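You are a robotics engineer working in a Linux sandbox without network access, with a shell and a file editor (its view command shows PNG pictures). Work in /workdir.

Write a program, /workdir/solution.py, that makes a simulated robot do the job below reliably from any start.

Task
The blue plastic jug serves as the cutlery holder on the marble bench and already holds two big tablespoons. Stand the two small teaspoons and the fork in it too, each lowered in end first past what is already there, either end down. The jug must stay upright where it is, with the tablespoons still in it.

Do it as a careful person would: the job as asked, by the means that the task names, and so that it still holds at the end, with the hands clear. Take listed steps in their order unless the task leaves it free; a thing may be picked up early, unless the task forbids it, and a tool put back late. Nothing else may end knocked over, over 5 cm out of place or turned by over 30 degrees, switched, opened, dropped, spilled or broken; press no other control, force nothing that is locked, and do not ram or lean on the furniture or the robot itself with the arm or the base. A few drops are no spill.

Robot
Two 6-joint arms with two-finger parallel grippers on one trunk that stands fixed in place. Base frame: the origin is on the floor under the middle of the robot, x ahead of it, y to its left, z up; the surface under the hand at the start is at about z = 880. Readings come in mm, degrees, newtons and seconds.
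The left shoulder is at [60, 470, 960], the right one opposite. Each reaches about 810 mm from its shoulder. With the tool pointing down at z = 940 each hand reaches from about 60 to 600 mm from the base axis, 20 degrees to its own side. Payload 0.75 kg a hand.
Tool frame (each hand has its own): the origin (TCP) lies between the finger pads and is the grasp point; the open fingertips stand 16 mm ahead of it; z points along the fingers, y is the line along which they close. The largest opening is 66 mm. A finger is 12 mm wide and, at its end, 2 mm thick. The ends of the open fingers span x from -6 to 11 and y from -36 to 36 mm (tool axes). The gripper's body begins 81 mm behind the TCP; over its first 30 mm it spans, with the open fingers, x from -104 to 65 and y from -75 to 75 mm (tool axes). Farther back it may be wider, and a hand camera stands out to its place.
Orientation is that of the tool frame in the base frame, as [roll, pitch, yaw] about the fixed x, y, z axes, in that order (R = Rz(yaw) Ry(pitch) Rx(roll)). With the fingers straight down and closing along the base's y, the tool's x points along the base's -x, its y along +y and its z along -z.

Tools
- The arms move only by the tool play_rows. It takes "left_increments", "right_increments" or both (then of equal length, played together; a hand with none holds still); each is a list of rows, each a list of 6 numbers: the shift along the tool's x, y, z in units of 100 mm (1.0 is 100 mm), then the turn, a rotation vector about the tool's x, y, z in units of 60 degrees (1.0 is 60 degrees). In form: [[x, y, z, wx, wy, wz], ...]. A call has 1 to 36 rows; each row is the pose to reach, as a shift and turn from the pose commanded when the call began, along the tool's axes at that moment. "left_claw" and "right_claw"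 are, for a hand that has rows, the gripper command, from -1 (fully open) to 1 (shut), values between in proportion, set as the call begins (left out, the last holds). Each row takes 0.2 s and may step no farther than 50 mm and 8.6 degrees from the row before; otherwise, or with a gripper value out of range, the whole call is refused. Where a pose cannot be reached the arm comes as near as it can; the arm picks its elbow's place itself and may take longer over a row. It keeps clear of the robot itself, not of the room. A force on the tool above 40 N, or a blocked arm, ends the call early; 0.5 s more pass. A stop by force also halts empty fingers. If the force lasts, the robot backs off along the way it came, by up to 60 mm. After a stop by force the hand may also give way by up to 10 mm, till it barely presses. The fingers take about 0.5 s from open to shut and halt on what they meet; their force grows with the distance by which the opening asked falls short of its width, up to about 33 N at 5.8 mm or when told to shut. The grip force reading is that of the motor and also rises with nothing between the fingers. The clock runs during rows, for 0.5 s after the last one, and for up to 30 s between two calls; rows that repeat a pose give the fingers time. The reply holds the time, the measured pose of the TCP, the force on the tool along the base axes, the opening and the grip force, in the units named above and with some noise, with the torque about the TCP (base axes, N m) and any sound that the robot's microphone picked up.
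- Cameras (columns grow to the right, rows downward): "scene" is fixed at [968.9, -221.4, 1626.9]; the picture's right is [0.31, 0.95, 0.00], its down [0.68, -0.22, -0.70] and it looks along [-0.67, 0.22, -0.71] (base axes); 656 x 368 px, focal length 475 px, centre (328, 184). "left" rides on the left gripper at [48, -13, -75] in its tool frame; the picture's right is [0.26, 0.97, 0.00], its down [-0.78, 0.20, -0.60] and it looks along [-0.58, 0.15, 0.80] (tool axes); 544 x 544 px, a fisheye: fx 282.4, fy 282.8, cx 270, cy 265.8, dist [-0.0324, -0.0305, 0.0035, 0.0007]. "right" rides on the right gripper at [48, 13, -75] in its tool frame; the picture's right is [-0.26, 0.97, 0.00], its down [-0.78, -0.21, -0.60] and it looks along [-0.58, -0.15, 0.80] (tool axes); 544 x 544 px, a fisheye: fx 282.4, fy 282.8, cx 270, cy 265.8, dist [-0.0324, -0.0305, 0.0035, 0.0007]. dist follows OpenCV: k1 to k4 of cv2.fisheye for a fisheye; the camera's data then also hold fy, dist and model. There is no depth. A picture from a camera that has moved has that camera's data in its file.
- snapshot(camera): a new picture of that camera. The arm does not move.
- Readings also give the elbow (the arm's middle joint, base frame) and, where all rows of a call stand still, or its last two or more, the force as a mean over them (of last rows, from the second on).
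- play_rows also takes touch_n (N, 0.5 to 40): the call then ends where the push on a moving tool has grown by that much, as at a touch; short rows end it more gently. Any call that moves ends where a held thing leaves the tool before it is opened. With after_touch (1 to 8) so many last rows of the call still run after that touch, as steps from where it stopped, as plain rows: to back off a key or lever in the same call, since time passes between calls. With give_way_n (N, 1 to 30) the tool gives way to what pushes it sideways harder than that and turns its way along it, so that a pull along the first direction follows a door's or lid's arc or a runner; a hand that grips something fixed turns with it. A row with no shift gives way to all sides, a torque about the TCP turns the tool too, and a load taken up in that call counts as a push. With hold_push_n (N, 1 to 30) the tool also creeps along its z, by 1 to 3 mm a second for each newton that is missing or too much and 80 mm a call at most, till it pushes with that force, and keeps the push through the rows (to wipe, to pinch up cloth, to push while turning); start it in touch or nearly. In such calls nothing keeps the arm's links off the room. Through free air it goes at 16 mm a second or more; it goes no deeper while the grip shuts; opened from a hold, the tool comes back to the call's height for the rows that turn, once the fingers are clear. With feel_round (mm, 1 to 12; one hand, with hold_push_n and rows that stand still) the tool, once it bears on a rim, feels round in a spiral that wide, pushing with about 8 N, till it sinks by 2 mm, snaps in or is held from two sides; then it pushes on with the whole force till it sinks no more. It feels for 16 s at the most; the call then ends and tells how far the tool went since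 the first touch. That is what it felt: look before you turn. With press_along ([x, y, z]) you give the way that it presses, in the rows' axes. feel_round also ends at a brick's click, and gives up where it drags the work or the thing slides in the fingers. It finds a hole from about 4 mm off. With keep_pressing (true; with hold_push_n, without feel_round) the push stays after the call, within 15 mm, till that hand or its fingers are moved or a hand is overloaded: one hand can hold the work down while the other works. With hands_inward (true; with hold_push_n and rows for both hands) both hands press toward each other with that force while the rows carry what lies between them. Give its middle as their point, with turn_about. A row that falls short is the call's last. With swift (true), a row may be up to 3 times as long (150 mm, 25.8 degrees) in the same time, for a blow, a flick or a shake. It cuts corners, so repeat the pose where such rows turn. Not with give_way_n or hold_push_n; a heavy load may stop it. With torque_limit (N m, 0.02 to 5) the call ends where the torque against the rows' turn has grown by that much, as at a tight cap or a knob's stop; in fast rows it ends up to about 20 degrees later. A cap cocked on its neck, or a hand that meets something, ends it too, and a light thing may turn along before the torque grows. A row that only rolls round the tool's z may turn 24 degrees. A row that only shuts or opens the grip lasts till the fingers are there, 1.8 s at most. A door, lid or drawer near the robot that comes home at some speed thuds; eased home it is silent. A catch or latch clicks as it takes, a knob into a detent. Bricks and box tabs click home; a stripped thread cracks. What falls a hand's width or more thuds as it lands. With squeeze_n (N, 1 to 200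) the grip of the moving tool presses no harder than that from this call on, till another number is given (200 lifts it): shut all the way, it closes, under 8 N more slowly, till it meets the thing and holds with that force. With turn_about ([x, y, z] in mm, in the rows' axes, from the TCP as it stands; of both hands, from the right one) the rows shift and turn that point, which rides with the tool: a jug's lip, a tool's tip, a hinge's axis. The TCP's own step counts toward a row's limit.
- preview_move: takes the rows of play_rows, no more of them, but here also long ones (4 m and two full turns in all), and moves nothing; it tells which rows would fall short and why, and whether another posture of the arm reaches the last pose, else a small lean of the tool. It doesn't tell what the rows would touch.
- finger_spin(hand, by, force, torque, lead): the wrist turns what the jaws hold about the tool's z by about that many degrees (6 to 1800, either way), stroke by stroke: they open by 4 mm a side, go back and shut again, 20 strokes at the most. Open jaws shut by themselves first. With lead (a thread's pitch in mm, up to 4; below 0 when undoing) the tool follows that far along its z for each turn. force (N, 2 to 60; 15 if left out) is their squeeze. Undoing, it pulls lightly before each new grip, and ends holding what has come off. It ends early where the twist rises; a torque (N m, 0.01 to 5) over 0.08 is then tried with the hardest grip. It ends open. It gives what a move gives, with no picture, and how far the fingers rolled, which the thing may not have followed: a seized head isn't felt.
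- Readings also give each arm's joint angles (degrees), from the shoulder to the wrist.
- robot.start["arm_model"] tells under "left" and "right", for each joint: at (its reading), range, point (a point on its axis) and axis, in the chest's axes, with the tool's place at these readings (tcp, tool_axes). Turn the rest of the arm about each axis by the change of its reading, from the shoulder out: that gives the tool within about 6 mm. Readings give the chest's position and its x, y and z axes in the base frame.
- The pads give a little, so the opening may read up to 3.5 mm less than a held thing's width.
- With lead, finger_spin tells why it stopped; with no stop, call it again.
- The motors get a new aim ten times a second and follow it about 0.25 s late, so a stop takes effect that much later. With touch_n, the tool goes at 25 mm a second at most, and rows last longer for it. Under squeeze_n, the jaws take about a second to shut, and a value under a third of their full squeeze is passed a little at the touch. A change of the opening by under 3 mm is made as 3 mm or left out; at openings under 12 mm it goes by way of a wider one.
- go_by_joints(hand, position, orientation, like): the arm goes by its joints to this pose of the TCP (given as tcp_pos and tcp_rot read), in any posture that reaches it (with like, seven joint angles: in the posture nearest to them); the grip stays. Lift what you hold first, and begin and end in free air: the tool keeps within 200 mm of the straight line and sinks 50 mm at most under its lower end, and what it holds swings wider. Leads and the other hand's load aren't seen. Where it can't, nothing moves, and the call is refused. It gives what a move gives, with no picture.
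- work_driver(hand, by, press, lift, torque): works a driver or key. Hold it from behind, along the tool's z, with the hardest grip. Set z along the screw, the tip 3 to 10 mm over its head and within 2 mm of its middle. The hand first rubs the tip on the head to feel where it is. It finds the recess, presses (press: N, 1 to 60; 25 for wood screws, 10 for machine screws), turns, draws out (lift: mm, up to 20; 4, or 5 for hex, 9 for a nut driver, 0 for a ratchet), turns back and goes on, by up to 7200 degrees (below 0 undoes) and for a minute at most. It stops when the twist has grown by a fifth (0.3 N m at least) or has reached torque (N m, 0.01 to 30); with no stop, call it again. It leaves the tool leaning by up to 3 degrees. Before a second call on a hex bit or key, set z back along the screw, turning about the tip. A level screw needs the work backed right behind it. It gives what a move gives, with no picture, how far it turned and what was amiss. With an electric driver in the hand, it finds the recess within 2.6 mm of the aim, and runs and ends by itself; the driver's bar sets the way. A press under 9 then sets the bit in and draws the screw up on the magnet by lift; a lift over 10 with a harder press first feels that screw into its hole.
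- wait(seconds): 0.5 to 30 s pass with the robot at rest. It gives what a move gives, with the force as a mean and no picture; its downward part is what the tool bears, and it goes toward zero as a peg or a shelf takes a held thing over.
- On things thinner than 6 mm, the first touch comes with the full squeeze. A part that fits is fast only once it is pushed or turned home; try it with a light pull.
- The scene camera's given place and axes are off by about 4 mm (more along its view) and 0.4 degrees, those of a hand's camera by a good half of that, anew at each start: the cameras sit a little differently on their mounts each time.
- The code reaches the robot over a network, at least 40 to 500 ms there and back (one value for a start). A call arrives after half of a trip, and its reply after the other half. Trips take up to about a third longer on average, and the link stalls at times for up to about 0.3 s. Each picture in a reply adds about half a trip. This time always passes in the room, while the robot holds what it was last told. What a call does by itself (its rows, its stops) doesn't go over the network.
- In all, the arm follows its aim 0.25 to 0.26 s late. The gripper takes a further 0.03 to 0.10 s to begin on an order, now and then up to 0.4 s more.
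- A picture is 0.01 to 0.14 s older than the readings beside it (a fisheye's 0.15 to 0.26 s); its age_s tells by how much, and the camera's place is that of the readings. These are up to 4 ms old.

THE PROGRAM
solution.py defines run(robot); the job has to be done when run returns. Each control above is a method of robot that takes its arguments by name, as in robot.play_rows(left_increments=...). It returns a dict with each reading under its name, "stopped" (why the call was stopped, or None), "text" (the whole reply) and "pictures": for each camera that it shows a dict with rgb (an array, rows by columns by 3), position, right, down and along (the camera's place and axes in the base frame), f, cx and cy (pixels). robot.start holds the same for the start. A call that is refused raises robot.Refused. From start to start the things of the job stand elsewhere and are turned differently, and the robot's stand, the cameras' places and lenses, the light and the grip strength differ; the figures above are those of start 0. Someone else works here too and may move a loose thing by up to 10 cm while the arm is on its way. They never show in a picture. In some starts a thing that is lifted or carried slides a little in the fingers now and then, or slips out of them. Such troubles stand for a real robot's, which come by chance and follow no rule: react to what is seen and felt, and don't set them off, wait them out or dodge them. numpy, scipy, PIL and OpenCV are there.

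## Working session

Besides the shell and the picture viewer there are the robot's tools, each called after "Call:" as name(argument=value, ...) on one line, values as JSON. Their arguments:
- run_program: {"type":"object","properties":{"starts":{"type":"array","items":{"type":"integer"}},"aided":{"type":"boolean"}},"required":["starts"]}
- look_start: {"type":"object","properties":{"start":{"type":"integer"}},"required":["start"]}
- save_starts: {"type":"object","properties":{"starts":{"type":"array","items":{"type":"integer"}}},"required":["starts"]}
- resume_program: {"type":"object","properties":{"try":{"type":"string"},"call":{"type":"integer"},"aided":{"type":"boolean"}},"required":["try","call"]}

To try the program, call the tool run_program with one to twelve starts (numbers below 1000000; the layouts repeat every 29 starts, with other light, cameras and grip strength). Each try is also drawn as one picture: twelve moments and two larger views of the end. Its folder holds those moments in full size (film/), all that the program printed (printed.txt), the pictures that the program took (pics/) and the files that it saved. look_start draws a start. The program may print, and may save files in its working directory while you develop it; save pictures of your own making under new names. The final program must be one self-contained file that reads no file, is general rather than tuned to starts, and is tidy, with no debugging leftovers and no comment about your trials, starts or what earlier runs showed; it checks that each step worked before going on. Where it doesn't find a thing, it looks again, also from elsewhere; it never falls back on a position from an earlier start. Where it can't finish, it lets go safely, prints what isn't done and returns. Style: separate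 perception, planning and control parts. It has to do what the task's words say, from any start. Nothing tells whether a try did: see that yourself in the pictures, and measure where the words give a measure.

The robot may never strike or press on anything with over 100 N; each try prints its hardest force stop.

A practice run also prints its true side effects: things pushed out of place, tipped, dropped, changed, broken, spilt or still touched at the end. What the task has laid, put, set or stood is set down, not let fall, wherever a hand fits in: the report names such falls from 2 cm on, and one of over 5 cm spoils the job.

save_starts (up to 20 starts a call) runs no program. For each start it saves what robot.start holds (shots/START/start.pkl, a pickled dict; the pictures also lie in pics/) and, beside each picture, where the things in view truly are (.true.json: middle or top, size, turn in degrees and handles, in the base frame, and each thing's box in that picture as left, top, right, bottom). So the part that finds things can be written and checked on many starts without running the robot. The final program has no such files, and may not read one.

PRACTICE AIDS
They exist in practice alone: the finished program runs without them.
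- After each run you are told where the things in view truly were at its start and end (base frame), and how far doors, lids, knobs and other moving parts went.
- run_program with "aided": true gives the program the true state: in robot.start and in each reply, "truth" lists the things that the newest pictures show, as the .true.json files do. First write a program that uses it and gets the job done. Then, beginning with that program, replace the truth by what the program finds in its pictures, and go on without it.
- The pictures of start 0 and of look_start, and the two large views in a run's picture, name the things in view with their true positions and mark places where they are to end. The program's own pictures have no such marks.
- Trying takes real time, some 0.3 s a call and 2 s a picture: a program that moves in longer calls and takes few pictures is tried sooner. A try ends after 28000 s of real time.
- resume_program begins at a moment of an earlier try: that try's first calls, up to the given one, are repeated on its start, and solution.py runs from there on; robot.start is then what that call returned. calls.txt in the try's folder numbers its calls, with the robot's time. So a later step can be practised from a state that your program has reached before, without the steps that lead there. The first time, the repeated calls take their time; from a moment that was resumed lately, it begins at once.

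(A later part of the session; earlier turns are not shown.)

```bash
cd /workdir; ls; wc -l src/*.py; cat src/a_head.py src/d_room.py src/f_arm.py
```

```text
dev
pics
runs
shots
solution.py
src
start0
  169 src/a_head.py
  260 src/b_see.py
  129 src/c_see2.py
  153 src/d_room.py
  167 src/f_arm.py
  111 src/g_route.py
  248 src/h_grasp.py
  163 src/m_control.py
  269 src/p_job.py
 1669 total
"""Stand two teaspoons and a fork in the blue jug that holds the tablespoons.

A piece is pinched by the edges of its handle with the tool leaning along it, so that it sticks out
ahead of the fingers.  It can then be hung end first and lowered to the jug's floor on the side
that is free.  A piece that cannot be taken that way where it lies is first laid down afresh.

Units are mm and degrees, in the base frame unless said otherwise.
"""
from collections import Counter
from dataclasses import dataclass, replace
from functools import lru_cache, partial
from itertools import product

import cv2
import numpy as np
from scipy.ndimage import distance_transform_edt, map_coordinates, maximum_filter1d, white_tophat
from scipy.optimize import least_squares
from scipy.spatial.transform import Rotation

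UP = np.array([0.0, 0.0, 1.0])
BENCH_Z = 880.0
WORK_AREA = ((170.0, -620.0), (760.0, 640.0))
REACHED_AREA = ((190.0, -520.0), (700.0, 600.0))

JUG_HEIGHT = 130.0
JUG_RIM_RADIUS = 58.0
JUG_BASE_RADIUS = 47.0
JUG_WALL = 3.0
JUG_FLOOR = 4.0
JUG_HANDLE_REACH = 107.0
JUG_HANDLE = np.array([(64, 116), (73, 116), (82, 115), (91, 113), (99, 108), (100, 95), (100, 82), (100, 69),
                       (100, 56), (98, 43), (88, 38), (77, 36), (66, 34)], float)
TABLESPOON_LENGTH = 178.0
CLUTTER_HEIGHT = 90.0

# A finger's cross sections: z, its two ends along x, and its two faces, counted outward from the pad.
FINGER = np.array([(16, -3, 11, 0, 2.5), (-38, -24, 22, 7, 24), (-45, -27, 28, 9, 30), (-55, -31, 30, 9, 33),
                   (-81, -24, 24, 9, 33)], float)


# ----------------------------------------------------------------------------------------------
# Geometry
# ----------------------------------------------------------------------------------------------

def rotation(axis, angle):
    """Rotation matrices about one coordinate axis, for an angle or an array of them."""
    angle = np.radians(angle)
    a, b = (axis + 1) % 3, (axis + 2) % 3
    matrix = np.zeros(np.shape(angle) + (3, 3))
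    matrix[..., axis, axis] = 1.0
    matrix[..., a, a] = matrix[..., b, b] = np.cos(angle)
    matrix[..., b, a], matrix[..., a, b] = np.sin(angle), -np.sin(angle)
    return matrix


rot_x, rot_y, rot_z = (partial(rotation, axis) for axis in range(3))


def transposed(matrix):
    return np.swapaxes(matrix, -1, -2)


def combinations(*values):
    """Every combination of the given values, as one flat array for each."""
    return [part.ravel().astype(float) for part in np.meshgrid(*values, indexing="ij")]


def turn(vector):
    """Rotation matrix of a rotation vector."""
    return Rotation.from_rotvec(vector, degrees=True).as_matrix()


def turn_vector(matrix):
    return Rotation.from_matrix(matrix).as_rotvec(degrees=True)


def toward(heading):
    """Level unit vectors along the given headings."""
    angle = np.radians(heading)
    return np.stack([np.cos(angle), np.sin(angle), np.zeros_like(angle)], -1)


def heading_of(vector):
    return np.degrees(np.arctan2(vector[..., 1], vector[..., 0]))


def wrap(angle):
    return (angle + 180.0) % 360.0 - 180.0


def level_distance(a, b):
    return np.linalg.norm(np.asarray(a)[..., :2] - np.asarray(b)[..., :2], axis=-1)


@dataclass(frozen=True)
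class Pose:
    """Position and axes of the tool; both may be stacks of many."""
    position: np.ndarray
    axes: np.ndarray

    def __getitem__(self, index):
        return Pose(self.position[index], self.axes[index])

    @staticmethod
    def putting(tool_point, at, axes):
        """The pose with these axes that has a point of the tool at a given place."""
        return Pose(at - axes @ np.asarray(tool_point, float), axes)

    def place(self, tool_points):
        return self.position[..., None, :] + tool_points @ transposed(self.axes)

    def shifted(self, by):
        return Pose(self.position + by, self.axes)

    def untwisted(self, twist):
        """The pose to command so that a tool with this twist truly has this one."""
        return Pose(self.position, turn(twist).T @ self.axes)


def leaning_tool(heading, lean):
    """Tool axes with the fingers leaning from straight down toward a heading, camera behind them."""
    return rot_z(heading) @ rot_y(180.0 - np.asarray(lean))


def finger_corners(z, opening, side, pad=0.0):
    """The four corners of one finger's cross section, grown by pad, at places along the tool's z."""
    low, high, inner, outer = (np.interp(-z, -FINGER[:, 0], bound) for bound in FINGER[:, 1:].T)
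    return np.stack([np.c_[x, side * (opening / 2 + out), z]
                     for x in (low - pad, high + pad) for out in (inner - pad, outer + pad)], 1)


@dataclass(frozen=True, eq=False)
class Shape:
    """Outline of a thing: points, their outward normals and the part that each belongs to."""
    name: str
    length: float
    solid_length: float
    points: np.ndarray
    normals: np.ndarray
    parts: np.ndarray


def cutlery_shape(name, solid_length, handle, head, notches=()):
    """Outline of a flat piece from its half width along its length, handle end first.

    Its parts are the two sides of the handle, those of the head, and the handle's end.  That end and
    the notches between tines get more points than their share: they tell how far along a place is.
    """
    x, half = np.array(handle + head, float).T
    arc = np.r_[0, np.cumsum(np.hypot(np.diff(x), np.diff(half)))]
    at = np.r_[np.arange(0.25, arc[1] - 1.0, 0.5), np.arange(arc[1] + 1.5, arc[-1], 2.5)]
    side, ahead = (np.c_[np.interp(s, arc, x), np.interp(s, arc, half)] for s in (at, at + 0.1))
    normal = np.r_[(ahead - side)[:, ::-1] * [-1, 1], np.tile([1.0, 0.0], (len(notches), 1))]
    normal /= np.linalg.norm(normal, axis=1, keepdims=True)
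    part = np.r_[np.select([at < arc[1], side[:, 0] > handle[-1][0]], [4, 2], 0), np.full(len(notches), 2)]
    points, normals = (np.c_[np.r_[values, values * [1, -1]], np.zeros(2 * len(values))]
                       for values in (np.vstack([side, *notches]), normal))
    return Shape(name, x[-1] - x[0], solid_length, points, normals, np.r_[part, np.minimum(part + 1, 4)])


TEASPOON = cutlery_shape("teaspoon", 124.0, [(-65, 0), (-65, 5.5), (26, 2.7)],
                         [(45.2 - 19.8 * np.cos(a), 14 * np.sin(a)) for a in np.linspace(0.4, np.pi, 14)])
FORK = cutlery_shape("fork", 192.0, [(-96, 0), (-96, 5.7), (30, 3)], [(45, 11), (75, 11), (96, 9.3)],
                     [(58.3, y) for y in (0.1, 0.4, 0.7, 5.6, 5.9, 6.2, 6.4, 6.7, 7.0)])
TEASPOON_BOWL = np.concatenate([toward(np.arange(0, 360, 18)) * [19.5 * size, 14 * size, 0] + [105, 0, 6 * size ** 2 - 3.5]
                                for size in (1.0, 0.75, 0.4)])
PIECE_Z = 4.0
RIM_NORMALS = toward(np.arange(0.0, 360.0, 3.0))
JUG_RIM = Shape("rim", 2 * JUG_RIM_RADIUS, 0.0, JUG_RIM_RADIUS * RIM_NORMALS, RIM_NORMALS, np.zeros(120, int))


def crowding(apart):
    """What it costs to lean two pieces toward sides that are this far apart."""
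    return 8 * shortfall(np.abs(wrap(apart)), 75, 0)


class Jug:
    """The jug as an obstacle.  Until it has been looked into, every sector counts as taken."""

    FIELD_LOW, FIELD_SHAPE, FIELD_CELL = np.array([-171.0, -171.0, 0.0]), (115, 115, 92), 3.0

    def __init__(self, foot):
        self.foot, self.added, self.taken_sides = foot, [], []
        self.occupied = np.ones(len(SECTORS), bool)
        self.set_sectors(self.occupied, self.occupied)

    @property
    def rim(self):
        return self.foot + JUG_HEIGHT * UP

    def set_sectors(self, stems, handle):
        """A stem stands for a tablespoon, steep or slanting; where no handle showed, the stems hide it."""
        self.stems, self.handle = stems, handle
        outline = np.concatenate([np.linspace(a, b, 5) for a, b in zip(JUG_HANDLE, JUG_HANDLE[1:])])
        points = [sector_points(*(outline + [out, 0]).T)[handle if handle.any() else stems] + UP * up
                  for out in (-3, 4) for up in (-3, 4)]
        for foot_radius, across in product(np.arange(-12.0, 30.0, 6.0), np.arange(-18.0, 19.0, 3.0)):
            run = np.array([JUG_RIM_RADIUS - 5 - foot_radius, JUG_HEIGHT])
            along = np.arange(0, TABLESPOON_LENGTH, 3.0)
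            along = along[(across == 0) | (np.hypot((along - 30) / 30, across / 19) < 1)]
            line = [foot_radius, JUG_FLOOR] + np.outer(along, run / np.linalg.norm(run))
            points.append((sector_points(*line.T) + across * toward(SECTORS + 90)[:, None])[stems])
        points = np.concatenate([part.reshape(-1, 3) for part in points + self.added])
        free = np.ones(self.FIELD_SHAPE, bool)
        free[tuple(np.round((points - self.FIELD_LOW) / self.FIELD_CELL).astype(int).T)] = False
        self.field = (distance_transform_edt(free) * self.FIELD_CELL - 2.0).astype(np.float32)

    def add(self, points):
        """Count in a piece that now stands in the jug, given by points over its foot."""
        self.added.append(points)
        self.taken_sides.append(heading_of(points[points[:, 2].argmax()]))
        self.set_sectors(self.stems, self.handle)

    def replace_last(self, points):
        del self.added[-1], self.taken_sides[-1]
        self.add(points)

    def side_costs(self, sides):
        """What it costs to lean a piece toward these sides, for the nearness of those that are taken."""
        to_stems = np.abs(wrap(sides[:, None] - SECTORS[self.stems])).min(axis=1, initial=180.0)
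        return 4 * shortfall(to_stems, 85, 30) + sum(crowding(sides - taken) for taken in self.taken_sides)

    def wall_distance(self, points):
        radius, height = level_distance(points, self.foot), points[..., 2] - self.foot[2]
        wall_height = np.clip(height, 0, JUG_HEIGHT)
        wall_radius = np.interp(wall_height, [0, JUG_HEIGHT], [JUG_BASE_RADIUS, JUG_RIM_RADIUS]) - JUG_WALL / 2
        return np.hypot(radius - wall_radius, height - wall_height) - JUG_WALL / 2

    def cutlery_distance(self, points):
        """Distance to what stands in the jug, and to its handle."""
        index = np.moveaxis((points - self.foot - self.FIELD_LOW) / self.FIELD_CELL, -1, 0)
        return map_coordinates(self.field, index, order=1, cval=1000.0)

    def distance(self, points):
        return np.minimum(self.wall_distance(points), self.cutlery_distance(points))


class Room:
    """What is known of the bench: where it is bare, the jug, and the pieces that lie about."""

    def __init__(self):
        self.grid = Grid(*WORK_AREA, 3.0, BENCH_Z)
        self.votes = np.zeros(self.grid.points.shape[:2])
        self.jug, self.pieces = None, []
        self.front_edge = WORK_AREA[0][0]
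        self.to_clutter = np.full(self.votes.shape, 1000.0)

    def take_in(self, view):
        """Let one more view vote on where the bench is bare; where the jug's blue hides it, it has no say."""
        pixels = view.project(self.grid.points)
        hidden = view.sample(cv2.dilate((blueness(view) > 0.6).astype(np.uint8), disc(4)), pixels) > 0
        seen, bare = view.shows(pixels) & ~hidden, bare_bench(view, self.grid)
        first_view = not self.votes.any()
        self.votes += np.where(bare, 1.0, -1.0) * seen * (1.0 if view.on_hand else 0.6)
        if view.on_hand or first_view:
            self._find_front_edge(view, seen, bare)
        self.update_clutter()

    def _find_front_edge(self, view, seen, bare):
        first, columns = bare.argmax(axis=0), np.arange(bare.shape[1])
        edge = self.grid.points[first, columns]
        valid = (first > 5) & seen[first - 5, columns] & ((self.votes > 0).argmax(axis=0) > first - 25)
        if view.on_hand:
            valid &= np.abs(edge[:, 1] - view.position[1]) < 200
        if valid.sum() > 30:
            self.front_edge = np.median(edge[valid, 0])

    def note_jug(self, foot):
        if foot is not None and self.jug is None:
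            self.jug = Jug(foot)
        elif foot is not None:
            self.jug.foot = foot

    def note_pieces(self, seen, around, within=100.0):
        """Replace the pieces known near a place, and earlier sightings of the same ones, by those seen now."""
        self.pieces = seen + [old for old in self.pieces if level_distance(old.centre, around) > within
                              and all(np.median(new.distance(old.spine())) > 30 for new in seen)]
        self.update_clutter()

    def may_hold(self, piece):
        """Whether a piece could lie there: on the bench, mostly on bare marble, and not under the jug."""
        spine = piece.spine()
        return (self.to_front_edge(piece.centre) > -20 and np.median(self.grid.read(self.to_clutter, spine)) > -25
                and (self.jug is None or piece.distance(self.jug.foot) > JUG_BASE_RADIUS - 10))

    def sweep(self):
        """Places from which the whole bench within reach is seen, row by row."""
        (_, right), (far, left) = REACHED_AREA
        rows = np.arange(self.front_edge + 90, far - 40, 160)
        sides = np.linspace(left - 80, right + 80, 7)
        return [np.array([x, y, BENCH_Z]) for row, x in enumerate(rows) for y in sides[::(-1) ** row]]

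    def update_clutter(self):
        points = self.grid.points
        known = (self.votes > 0) | (self.to_front_edge(points) < 30)
        for piece in self.pieces:
            known |= piece.distance(points) < 35
        if self.jug is not None:
            known |= level_distance(points, self.jug.foot) < JUG_HANDLE_REACH
        self.to_clutter = (distance_transform_edt(known) - distance_transform_edt(~known)) * self.grid.cell

    def to_front_edge(self, points):
        return points[..., 0] - self.front_edge

    def clutter_distance(self, points):
        out, over = self.grid.read(self.to_clutter, points), points[..., 2] - BENCH_Z - CLUTTER_HEIGHT
        return np.hypot(np.maximum(out, 0), np.maximum(over, 0)) + np.minimum(np.maximum(out, over), 0)

    def things_distance(self, points):
        distance = self.clutter_distance(points)
        return distance if self.jug is None else np.minimum(distance, self.jug.distance(points))

    def distance(self, points):
        return np.minimum(self.things_distance(points), points[..., 2] - BENCH_Z)

    def pieces_distance(self, points, besides):
        over = np.maximum(points[..., 2] - BENCH_Z - 2 * PIECE_Z, 0)
        distance = np.full(over.shape, 1000.0)
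        for piece in self.pieces:
            if piece is not besides:
                distance = np.minimum(distance, np.hypot(np.maximum(piece.distance(points) - 12, 0), over))
        return distance


# ----------------------------------------------------------------------------------------------
# Planning
# ----------------------------------------------------------------------------------------------

FULL_OPENING = 66.0
GRASP_OPENING = 36.0
ROLLED_OPENING = 16.0
RELEASE_OPENING = 22.0
END_GRIPS = {"teaspoon": [(19.0, 0.0)], "fork": [(68.0, 0.0), (118.0, 180.0)]}
LOOK_HEIGHTS = (100.0, 45.0)
CAMERA_FROM_TIP = np.array([44.0, 0.0, -91.0])
ENTRY_HEIGHT = 150.0
CHECKED_HEIGHTS = (2.0, 15.0, 30.0, 50.0, 75.0, 110.0, ENTRY_HEIGHT)
DESCENT_STOPS = (ENTRY_HEIGHT, 110.0, 75.0, 45.0, 26.0)
MIN_WRIST_BEND = 8.0
FINGERTIP_BALLS = 16

# How a piece may stand when it is let go: its foot's distance from the jug's axis, its lean, a cost.
STANCES = {"teaspoon": [(14, 12, 0.6), (18, 11.5, 0.0), (21, 10.5, 0.2), (24, 9, 0.8), (27, 7, 1.8), (21, 8, 1.5)],
           "fork": [(13, 11.5, 0.3), (17, 10, 0.0), (22, 8, 0.2), (26, 7, 0.5), (22, 6, 1.2)]}

# Weight, wanted gap and needed gap for the fingertips, the rest of the hand and the piece.
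WALL_MARGINS = ((4, 8, 1), (4, 14, 2), (4, 8, 1))
CUTLERY_MARGINS = ((2, 5, -3), (4, 14, -2), (8, 7, -7))


class Kinematics:
    """One arm's geometry.  Joint vectors leave out the idle third reading and may be stacks."""

    def __init__(self, start, hand):
        model = start["arm_model"][hand]
        points = np.array([*model["point"], model["tcp"]]) + start["chest position"]
        self.shoulder = points[1]
        self.sense = np.sign(model["axis"][0][2])
        self.limits = np.delete(np.array(model["range"], float), 2, axis=0)
        self.limits[4, 0] = MIN_WRIST_BEND
        links = np.diff(points[[1, 3, 5, -1]], axis=0)
        self.lengths = np.linalg.norm(links, axis=1)
        upper_arm = rot_z(-self.sense * model["at"][0]) @ links[0]
        self.crook = np.degrees(np.arctan2(upper_arm[0], upper_arm[2])) - model["at"][1]

    def chain(self, joints):
        """Elbow, wrist and the tool's pose."""
        q = np.moveaxis(joints, -1, 0)
        base = rot_z(self.sense * q[0])
        forearm = base @ rot_y(q[1] + q[2])
        axes = forearm @ rot_z(self.sense * q[3]) @ rot_y(q[4]) @ rot_z(self.sense * q[5])
        elbow = self.shoulder + (base @ rot_y(q[1] + self.crook))[..., 2] * self.lengths[0]
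        wrist = elbow + forearm[..., 2] * self.lengths[1]
        return elbow, wrist, Pose(wrist + axes[..., 2] * self.lengths[2], axes)

    def pose(self, joints):
        return self.chain(joints)[2]

    def solve(self, pose):
        """Joints for a pose with the elbow up and the wrist bent forward; NaN where out of reach."""
        upper, fore, hand = self.lengths
        wrist = pose.position - pose.axes[..., 2] * hand - self.shoulder
        cosine = (np.sum(wrist ** 2, axis=-1) - upper ** 2 - fore ** 2) / (2 * upper * fore)
        elbow = np.arccos(np.where(np.abs(cosine) <= 1, cosine, np.nan))
        pitch = (np.arctan2(np.hypot(wrist[..., 0], wrist[..., 1]), wrist[..., 2])
                 - np.arctan2(fore * np.sin(elbow), upper + fore * cosine))
        base, pitch, elbow = heading_of(wrist), np.degrees(pitch), np.degrees(elbow)
        rest = transposed(rot_z(base) @ rot_y(pitch + elbow)) @ pose.axes
        return np.stack([self.sense * base, pitch - self.crook, elbow + self.crook,
                         self.sense * heading_of(rest[..., 2]),
                         np.degrees(np.arccos(np.clip(rest[..., 2, 2], -1, 1))),
                         self.sense * heading_of(rest[..., 2, :] * [-1, 1, 1])], -1)

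    def slack(self, joints):
        """Degrees to the nearest joint limit, the stretched elbow or the straight wrist."""
        room = np.minimum(joints - self.limits[:, 0], self.limits[:, 1] - joints).min(axis=-1)
        return np.nan_to_num(np.minimum(room, joints[..., 2] - self.crook - 8.0), nan=-180.0)

    def line(self, start, goal, step):
        """Joints along the straight way between two poses."""
        swing = turn_vector(goal.axes @ start.axes.T)
        count = max(np.linalg.norm(goal.position - start.position) / step, np.linalg.norm(swing) / 4.0)
        share = np.linspace(0, 1, int(count) + 2)[1:, None]
        return self.solve(Pose(start.position + share * (goal.position - start.position),
                               turn(share * swing) @ start.axes))


def box_balls(low, high, radius):
    """Balls (centre, radius) that fill a box."""
    spans = [np.linspace(a + radius, b - radius, int(np.ceil((b - a) / (1.8 * radius) - 0.15)))
             for a, b in zip(low, high)]
    centres = np.column_stack(combinations(*spans))
    return np.c_[centres, np.full(len(centres), radius * 1.15)]


@lru_cache
def gripper_balls(camera_side, opening):
    """The gripper as balls in tool axes, the fingertips first."""
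    balls = []
    for z, side in product((14, 8, 1, -7, -16, -26, -37, -49, -62, -72), (-1, 1)):
        edges = finger_corners(np.array([z]), opening, side).reshape(2, 2, 3)
        radius = max(abs(edges[0, 1, 1] - edges[0, 0, 1]) / 2, 2.0)
        balls.extend(np.c_[edges.mean(axis=1) + [[radius, 0, 0], [-radius, 0, 0]], [1.15 * radius] * 2])
    return np.concatenate([balls, box_balls((-24, -75, -111), (24, 75, -81), 14),
                           box_balls((-110, -21, -143), (-56, 21, -97), 12),
                           box_balls((-60, -21, -115), (-24, 21, -86), 10),
                           box_balls((28, 13 * camera_side - 11, -112), (65, 13 * camera_side + 11, -75), 9),
                           [(0, 0, -130, 42), (-40, 0, -135, 28), (0, 0, -165, 42), (0, 0, -200, 48)]])


@dataclass
class Hold:
    """A piece in the fingers: its handle's end and its axes, the first toward the head, in tool axes."""
    grasp: "Grasp"
    end: np.ndarray
    axes: np.ndarray

    @property
    def shape(self):
        return self.grasp.shape

    def at(self, from_handle_end):
        return self.end + np.asarray(from_handle_end, float)[..., None] * self.axes[:, 0]

    @property
    def foot(self):
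        """The end that the fingers lean toward."""
        return self.at(0.0 if self.grasp.spin else self.shape.solid_length)

    def pivoted(self, pitch, yaw=0.0):
        """The hold once the piece has turned about the pinch."""
        pinch, swing = self.at(self.grasp.from_end), rot_y(pitch) @ rot_x(yaw)
        return Hold(self.grasp, pinch + swing @ (self.end - pinch), swing @ self.axes)

    def place(self, pose, piece_points):
        return pose.place(self.end + piece_points @ self.axes.T)

    def balls(self):
        """The piece as small balls round its outline."""
        outline = self.shape.points[::4] + [self.shape.length / 2, 0, 0]
        outline[:, 0] = np.minimum(outline[:, 0], self.shape.solid_length - 3)
        outline[:, 1] -= np.clip(outline[:, 1], -3, 3)
        return np.c_[self.end + outline @ self.axes.T, np.full(len(outline), 3.0)]


@dataclass
class Body:
    """An arm with its gripper at some opening and perhaps a piece in it."""
    kinematics: Kinematics
    camera: np.ndarray
    opening: float = FULL_OPENING
    hold: Hold = None

    def balls(self, joints):
        """Centres and radii of the balls that make up the hand, what it holds and the forearm."""
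        elbow, wrist, pose = self.kinematics.chain(joints)
        hand = gripper_balls(np.sign(self.camera[1]), round(self.opening))
        if self.hold is not None:
            hand = np.r_[hand, self.hold.balls()]
        forearm = wrist[..., None, :] + np.linspace(0, 1, 6)[:, None] * (elbow - wrist)[..., None, :]
        return np.concatenate([pose.place(hand[:, :3]), forearm], axis=-2), np.r_[hand[:, 3], [45.0] * 6]

    def gaps(self, joints, distance):
        """Each ball's gap to the things that a distance function describes."""
        centres, radii = self.balls(np.nan_to_num(joints))
        return distance(centres) - radii

    def clearance(self, joints, distance):
        return self.gaps(joints, distance).min(axis=-1)
```

```bash
cd /workdir; cat src/g_route.py src/h_grasp.py
```

```text
def joint_path(kinematics, corners, step):
    """Joint vectors along straight legs in joint space, `step` mm or a few degrees apart."""
    path = []
    for start, goal in zip(corners, corners[1:]):
        trace = kinematics.pose(np.linspace(start, goal, 33))
        shift = np.linalg.norm(np.diff(trace.position, axis=0), axis=1).max()
        swing = np.linalg.norm(turn_vector(trace.axes[1:] @ transposed(trace.axes[:-1])), axis=1).max()
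        count = 32 * max(shift / step, swing / 5.0, np.abs(goal - start).max() / 32 / 7.0)
        path.extend(np.linspace(start, goal, int(count) + 2)[1:] if count > 0.01 else [])
    return np.array(path or [corners[-1]])


def within_row_limits(kinematics, path):
    """The path from its second posture on, with steps that are too long for one row divided up."""
    poses = kinematics.pose(path)
    shift = np.linalg.norm(np.diff(poses.position, axis=0), axis=1)
    swing = np.linalg.norm(turn_vector(poses.axes[1:] @ transposed(poses.axes[:-1])), axis=1)
    parts = np.maximum(shift / 42.0, swing / 7.5).astype(int) + 1
    return np.concatenate([np.linspace(a, b, count + 1)[1:] for a, b, count in zip(path, path[1:], parts)])


def plan_route(body, room, start, goal):
    """Corners of a clear way between two postures that keeps a load over the bench, or None."""
    kinematics = body.kinematics

    def raised(joints):
        pose = kinematics.pose(joints)
        options = np.r_[kinematics.solve(pose.shifted(np.outer([50, 110, 180], UP))),
                        joints - np.outer([12, 26], [0, 1, 0, 0, 0, 0])]
        return [joints, *options[kinematics.slack(options) > 1]]

    def leg(a, b):
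        joints = np.linspace(a, b, int(np.abs(b - a).max() / 3) + 3)
        pose = kinematics.pose(joints)
        gap = body.clearance(joints, room.distance)
        trouble = (np.maximum(45 - gap, 0) / 8) ** 2
        if body.hold is not None:
            load = pose.place(body.hold.at([body.hold.shape.length / 2]))[:, 0]
            trouble += np.maximum(60 - room.to_front_edge(load), 0) / 15
        length = np.linalg.norm(np.diff(pose.position, axis=0), axis=1).sum() + np.abs(b - a).max()
        return np.array([length * (1 + trouble.mean()), gap.min()])

    least = min(15.0, *(body.clearance(np.array([start, goal]), room.distance) - 4))
    firsts, lasts = [(a, leg(start, a)) for a in raised(start)], [(b, leg(b, goal)) for b in raised(goal)]
    routes = []
    for (a, first), (b, last) in product(firsts, lasts):
        costs, gaps = np.transpose([first, leg(a, b), last])
        if gaps.min() >= least:
            routes.append((costs.sum(), [start, a, b, goal]))
    return min(routes, key=lambda route: route[0])[1] if routes else None


def full_costs(costs, check):
    """Costs with the part that `check` works out, for the options that may turn out best; the rest are endless."""
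    order = np.argsort(costs)
    order = order[np.isfinite(costs[order])]
    total = np.full(len(costs), np.inf)
    for first in range(0, len(order), 100):
        batch = order[first:first + 100]
        if costs[batch[0]] > total.min():
            break
        total[batch] = costs[batch] + check(batch)
    return total


def cheapest(costs, check):
    """Cost and index of the best option, or None; `check` gives the part that is dear to work out."""
    total = full_costs(costs, check)
    return (total.min(), total.argmin()) if np.isfinite(total).any() else None


def forbid(condition):
    return np.where(condition, np.inf, 0.0)


def largest_step(joints):
    """For each of a stack of joint paths, the most that a joint turns in one step."""
    return np.abs(np.diff(joints, axis=1)).max(axis=(1, 2))


def shortfall(value, wanted, needed):
    """Cost that is 0 from the wanted value on, grows to 1 at the needed one and is endless below."""
    return (np.maximum(wanted - value, 0) / (wanted - needed)) ** 2 + forbid(~(value >= needed))


def stretch_cost(joints):
    """What it costs to straighten the elbow on these paths; there the joints' friction reads as a large force."""
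    return W * np.maximum((56 - np.nan_to_num(joints[..., 2]).min(axis=1)) / 14, 0) ** 2


import os; W=float(os.environ.get('W',1)); CAP=float(os.environ.get('CAP',9))
def plan_look(body, room, start, target, eyes, eye_costs, aim_angles, travel_cost=1 / 150):
    """Cost and joints of the best posture to view a target from one of the given camera places.

    The aim angle is how far from the tool's z, toward the fingers, the target is to show.  With a
    piece in the fingers it is also to show off to the side, where the piece does not hide it.
    """
    eye, heading, aim = combinations(range(len(eyes)), np.arange(0, 360, 15), aim_angles)
    eye = eye.astype(int)
    sight = (target - eyes) / np.linalg.norm(target - eyes, axis=1, keepdims=True)
    tilt = np.cross(-UP, sight)
    tilt *= np.degrees(1 / np.sinc(np.arccos(np.clip(-sight[:, 2:], -1, 1)) / np.pi))
    aside = 0.0 if body.hold is None else 15.0 * np.sign(body.camera[1])
    axes = turn(tilt)[eye] @ leaning_tool(heading, 0.0) @ rot_x(aside) @ rot_y(aim)
    joints = body.kinematics.solve(Pose.putting(body.camera, eyes[eye], axes))
    costs = (np.asarray(eye_costs)[eye] + shortfall(body.kinematics.slack(joints), 20, 4)
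             + np.nan_to_num(np.abs(joints - start).max(axis=1)) * travel_cost)
    best = cheapest(costs, lambda batch: 2 * shortfall(body.clearance(joints[batch], room.distance), 45, 18))
    return best and (best[0], joints[best[1]])


def plan_bench_look(body, room, start, target, slant=0.0):
    """A look down on a place of the bench, from about `slant` to one side, that the jug does not hide."""
    side, out, height = combinations(np.arange(0, 360, 45), (60, 120, 170), (235, 280))
    eyes = target + np.r_[[235 * UP, 280 * UP], toward(side) * out[:, None] + np.outer(height, UP)]
    costs = ((level_distance(eyes, target) - slant) / 120) ** 2 + (eyes[:, 2] - BENCH_Z - 235) / 150
    if room.jug is not None:
        rays = target + np.linspace(0.1, 0.8, 15)[:, None, None] * (eyes - target)
        costs += 3 * shortfall(room.jug.distance(rays).min(axis=0), 50, -5)
    return plan_look(body, room, start, target, eyes, costs, (8.0, 18.0))


def plan_jug_look(body, room, start, sideways_cost, travel_cost=1 / 150):
    """A look into the jug; the cost given is that of a camera 70 mm off its axis."""
    side, out, height = combinations(np.arange(0, 360, 30), (15, 45, 75, 110, 150), (180, 210, 240, 275))
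    eyes = room.jug.rim + toward(side) * out[:, None] + np.outer(height, UP)
    costs = sideways_cost * (out / 70) ** 2 + (height - 180) / 250
    return plan_look(body, room, start, room.jug.rim, eyes, costs, (5.0,), travel_cost)


@dataclass(frozen=True)
class Grasp:
    """A pinch by the edges, so far from the handle's end, with the tool leaning along the piece."""
    shape: Shape
    from_end: float
    lean: float
    spin: float = 0.0
    roll: float = 0.0

    def pose(self, centre, heading):
        """The tool's pose with the fingertips on the bench, for a piece that lies there."""
        tip = np.array([4.0 + np.clip(0.4 * self.lean, -7, 7), 0.0, 16.0])
        at = centre + (self.from_end - self.shape.length / 2) * toward(heading) - PIECE_Z * UP
        return Pose.putting(tip, at, rot_z(heading) @ rot_x(self.roll) @ leaning_tool(self.spin, self.lean))

    def look_pose(self, centre, heading, height):
        """A pose on the way there, set back so that the camera sees the piece's near end too."""
        tail = self.shape.length - self.from_end if self.spin else self.from_end
        camera = leaning_tool(0.0, self.lean) @ CAMERA_FROM_TIP
        back = tail + 15 + camera[0] + (height + camera[2]) * np.tan(np.radians(self.lean - 15))
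        return self.pose(centre, heading).shifted(height * UP - max(back, 0) * toward(heading + self.spin))

    def hold(self):
        pose = self.pose(np.array([self.shape.length / 2, 0.0, 0.0]), 0.0)
        return Hold(self, -pose.position @ pose.axes, pose.axes.T)


def end_grasps(shape):
    """Grasps that leave the piece sticking out ahead of the fingers."""
    return [Grasp(shape, from_end, lean, spin)
            for from_end, spin in END_GRIPS[shape.name] for lean in (48.0, 43.0, 37.0)]


def middle_grasps(shape):
    """Grasps for moving a piece about on the bench, each with a cost for being askew."""
    options = product((0.52, 0.35), (0, 15, -15, 30, -30, 42), (0, 180), (0, 15, -15))
    return [((lean / 35) ** 2 + (0.52 - share) * 5 + abs(roll) / 6, Grasp(shape, share * shape.length, lean, spin, roll))
            for share, lean, spin, roll in options]


def grasp_costs(body, room, grasp, centres, headings, besides):
    """For pieces lying at the given places: the cost of reach, and a function for that of clearance."""
    pose = grasp.pose(centres, headings)
    way = [pose.shifted(-10 * UP), pose.shifted(45 * UP),
           *(grasp.look_pose(centres, headings, height) for height in LOOK_HEIGHTS[::-1])]
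    joints = np.stack([body.kinematics.solve(stop) for stop in way], 1)
    costs = (shortfall(body.kinematics.slack(joints).min(axis=1), 16, 4)
             + shortfall(room.to_front_edge(pose.position), 30, 8)
             + forbid(~(largest_step(joints) < 45)))
    empty = replace(body, opening=GRASP_OPENING, hold=None)

    def clearance_costs(batch):
        low = body.kinematics.solve(pose[batch])
        stops = np.concatenate([low[:, None], joints[batch, 1:]], 1)
        return (3 * shortfall(empty.clearance(stops, room.jug.distance).min(axis=1), 30, 5)
                + 4 * shortfall(empty.clearance(stops, room.clutter_distance).min(axis=1), 25, -20)
                + 2 * shortfall(empty.clearance(low, partial(room.pieces_distance, besides=besides)), 15, 0))

    return costs, clearance_costs


def grasp_cost(body, room, grasp, piece):
    best = cheapest(*grasp_costs(body, room, grasp, piece.centre[None], np.array([piece.heading]), piece))
    return best[0] if best else np.inf


def free_spots(room, shape, besides):
    """Centres, headings and costs of places where a piece could be laid down."""
    x, y, headings = combinations(*(np.arange(low, high, 30) for low, high in zip(*WORK_AREA)),
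                                  np.arange(0, 360, 15))
    centres = np.c_[x, y, np.full(len(x), BENCH_Z + PIECE_Z)]
    spines = centres[:, None] + np.linspace(-0.5, 0.5, 5)[:, None] * shape.length * toward(headings)[:, None]
    gaps = np.min([room.things_distance(spines), room.pieces_distance(spines, besides),
                   room.to_front_edge(spines)], axis=(0, 2))
    costs = shortfall(gaps, 70, 35) + forbid(room.grid.read(room.votes, spines).min(axis=1) < 0.3)
    if room.jug is not None:
        costs += forbid(level_distance(centres, room.jug.foot) < JUG_HANDLE_REACH)
    free = np.isfinite(costs)
    return centres[free], headings[free], costs[free]


def plan_spot(room, piece, laying, taking, spent):
    """Cost and place of the best free spot near a piece, for the (body, grasp) pairs that lay and take it.

    It must differ from the spent spots, and should stay in reach if the piece lands a little farther off.
    """
    centres, headings, costs = free_spots(room, piece.shape, piece)
    if not len(costs):
        return None
    costs = costs + level_distance(centres, piece.centre) / 300 + np.abs(wrap(headings - piece.heading)) / 360
    for spot in spent:
        costs += forbid((level_distance(centres, spot.centre) < 40) & (np.abs(wrap(headings - spot.heading)) < 20))
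    parts = [grasp_costs(body, room, grasp, centres, headings, piece) for body, grasp in (laying, taking)]
    body, grasp = taking
    farther = centres + 20 * toward(heading_of(centres - body.kinematics.shoulder))
    costs += np.minimum(grasp_costs(body, room, grasp, farther, headings, piece)[0], 4.0)
    best = cheapest(costs + 2 * sum(reach for reach, _ in parts),
                    lambda batch: sum(check(batch) for _, check in parts))
    return best and (best[0], Piece(piece.shape, centres[best[1]], headings[best[1]]))


def way_out(pose):
    """The two poses by which open fingers leave a piece that stands in the jug."""
    back = pose.shifted(-25 * pose.axes[..., 2])
    return back, back.shifted(50 * UP)


@dataclass
class Placing:
    """How a held piece goes into the jug; the fields may be stacks.

    Its foot comes straight down on a place over the jug's foot.  The tool ends with the given axes;
    higher up it is swung from them, which spares the arm some reach.
    """
    foot: np.ndarray
    axes: np.ndarray
    swing: np.ndarray
    side: float
    cost: float

    def __getitem__(self, index):
        return Placing(self.foot[index], self.axes[index], self.swing[index], self.side[index], self.cost[index])

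    def pose(self, hold, jug_foot, above):
        above = np.asarray(above, float)[..., None]
        swing = np.interp(above, [50, ENTRY_HEIGHT], [0, 1]) * self.swing
        return Pose.putting(hold.foot, jug_foot + self.foot + above * UP, turn(swing) @ self.axes)

    def joints(self, body, rim, above, twist=np.zeros(3)):
        """Joints for these heights, making up for as much of the tool's twist as the arm can."""
        pose = self.pose(body.hold, rim - JUG_HEIGHT * UP, above)
        ways = [body.kinematics.solve(pose.untwisted(share * twist)) for share in (1.0, 0.5, 0.0)]
        return max(ways, key=lambda joints: min(body.kinematics.slack(joints).min(), 0.0))

    def resting(self, shape, side):
        """Points along the piece once its top has tipped against the wall on that side."""
        rise = min(shape.solid_length, JUG_HEIGHT)
        run = (JUG_RIM_RADIUS - 5) * toward(side) - self.foot * [1, 1, 0] + rise * UP
        along = np.linspace(0, shape.solid_length, 60)[:, None] * run / np.linalg.norm(run)
        return np.concatenate([self.foot + along[:count] + across * toward(side + 90)
                               for across, count in ((0, 60), (-9, 16), (9, 16))])


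def placing_options(kinematics, jug, hold):
    """Placings that the arm can reach, each with the swing that suits it best, and their costs so far."""
    stances = np.array(STANCES[hold.shape.name])
    side, stance, spin = combinations(np.arange(0, 360, 10), range(len(stances)), (-40, -25, -12, 0, 12, 25, 40))
    radius, lean, costs = stances[stance.astype(int)].T
    piece_axes = turn(toward(side + 90) * lean[:, None]) @ rot_z(side + spin + 180) @ rot_y(90)
    options = Placing(toward(side) * radius[:, None] + JUG_FLOOR * UP, piece_axes @ rot_z(hold.grasp.spin) @ hold.axes.T,
                      np.zeros((len(side), 3)), side, costs + (spin / 45) ** 2 + jug.side_costs(side))
    options = options[kinematics.slack(kinematics.solve(options.pose(hold, jug.foot, 0))) > 0]
    back, around = combinations((0, 16, 30), (-30, 0, 30))
    swings = np.outer(back, toward(heading_of(jug.foot - kinematics.shoulder) - 90)) + np.outer(around, UP)
    costs = []
    for swing in swings:
        swung = replace(options, swing=swing)
        joints = np.stack([kinematics.solve(swung.pose(hold, jug.foot, above)) for above in CHECKED_HEIGHTS], 1)
        costs.append(shortfall(kinematics.slack(joints).min(axis=1), 14, 3) + forbid(~(largest_step(joints) < 35))
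                     + stretch_cost(joints) + np.sum((swing / [40, 40, 60]) ** 2))
    no_way_out = kinematics.slack(kinematics.solve(way_out(options.pose(hold, jug.foot, 0))[1])) < 0
    return replace(options, swing=swings[np.argmin(costs, axis=0)], cost=options.cost + np.min(costs, 0) + no_way_out)


def plan_placing(body, room, hold):
    """The best way to lower the piece, leaning so that its top will tip to a free wall; None if there is none."""
    jug, options = room.jug, placing_options(body.kinematics, room.jug, hold)
    empty, piece = replace(body, opening=RELEASE_OPENING, hold=None), hold.balls()

    def clearance_costs(batch):
        poses = [options[batch].pose(hold, jug.foot, above) for above in CHECKED_HEIGHTS[:-1]]
        joints = np.stack([body.kinematics.solve(pose) for pose in poses], 1)
        hand, radii = empty.balls(joints)
        load = np.stack([pose.place(piece[:, :3]) for pose in poses], 1)
        total = 4 * shortfall(empty.clearance(joints[:, 0], room.clutter_distance), 20, -20)
        for distance, margins in ((jug.wall_distance, WALL_MARGINS), (jug.cutlery_distance, CUTLERY_MARGINS)):
            gaps = (distance(hand) - radii).min(axis=1)
            parts = gaps[:, :FINGERTIP_BALLS], gaps[:, FINGERTIP_BALLS:], distance(load).min(axis=1) - piece[:, 3]
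            for part, (weight, wanted, needed) in zip(parts, margins):
                total += weight * shortfall(part.min(axis=1), wanted, needed)
        return total

    costs = full_costs(options.cost, clearance_costs)
    found = np.isfinite(costs)
    if not found.any():
        return None
    options = replace(options, cost=costs)[found]
    leaving_room = 0.0
    if hold.shape is TEASPOON and not jug.added:
        leaving_room = np.min(options.cost + 1.5 * crowding(options.side - options.side[:, None]), axis=1)
    return options[np.argmin(options.cost + leaving_room)]


@dataclass
class Move:
    """What to do next with a piece: take it this way, and lay it on a spot or, with none, put it in the jug."""
    cost: float
    hand: str
    grasp: Grasp
    spot: Piece = None


def approach(hand, grasp):
    """What grasps have in common if they see a piece from much the same side."""
    return hand, grasp.from_end, grasp.spin


def plan_move(bodies, room, piece, spent, failures):
    """The best move for a piece, or None, given the spots tried for it and a count of failed approaches."""

    def taking_cost(hand, grasp):
        return grasp_cost(bodies[hand], room, grasp, piece) + 2.0 * failures[approach(hand, grasp)] ** 2

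    restaging_cost = 3.0 * (1 + len(spent))
    placings = {(hand, grasp): plan_placing(body, room, grasp.hold())
                for hand, body in bodies.items() for grasp in end_grasps(piece.shape)}
    placings = {key: placing.cost for key, placing in placings.items() if placing}
    moves = [Move(cost + taking_cost(*key), *key) for key, cost in placings.items()]
    if placings and min(move.cost for move in moves) > min(placings.values()) + restaging_cost:
        finals = {approach(*key): key for key in sorted(placings, key=placings.get, reverse=True)}
        for hand, body in bodies.items():
            takes = [(cost + taking_cost(hand, grasp), grasp) for cost, grasp in middle_grasps(piece.shape)]
            takes = [take for take in sorted(takes, key=lambda take: take[0])[:5] if np.isfinite(take[0])]
            for (cost, grasp), final in product(takes, finals.values()):
                if spot := plan_spot(room, piece, (body, grasp), (bodies[final[0]], final[1]), [piece, *spent]):
                    moves.append(Move(cost + spot[0] + placings[final] + restaging_cost, hand, grasp, spot[1]))
    return min((move for move in moves if np.isfinite(move.cost)), key=lambda move: move.cost, default=None)
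```

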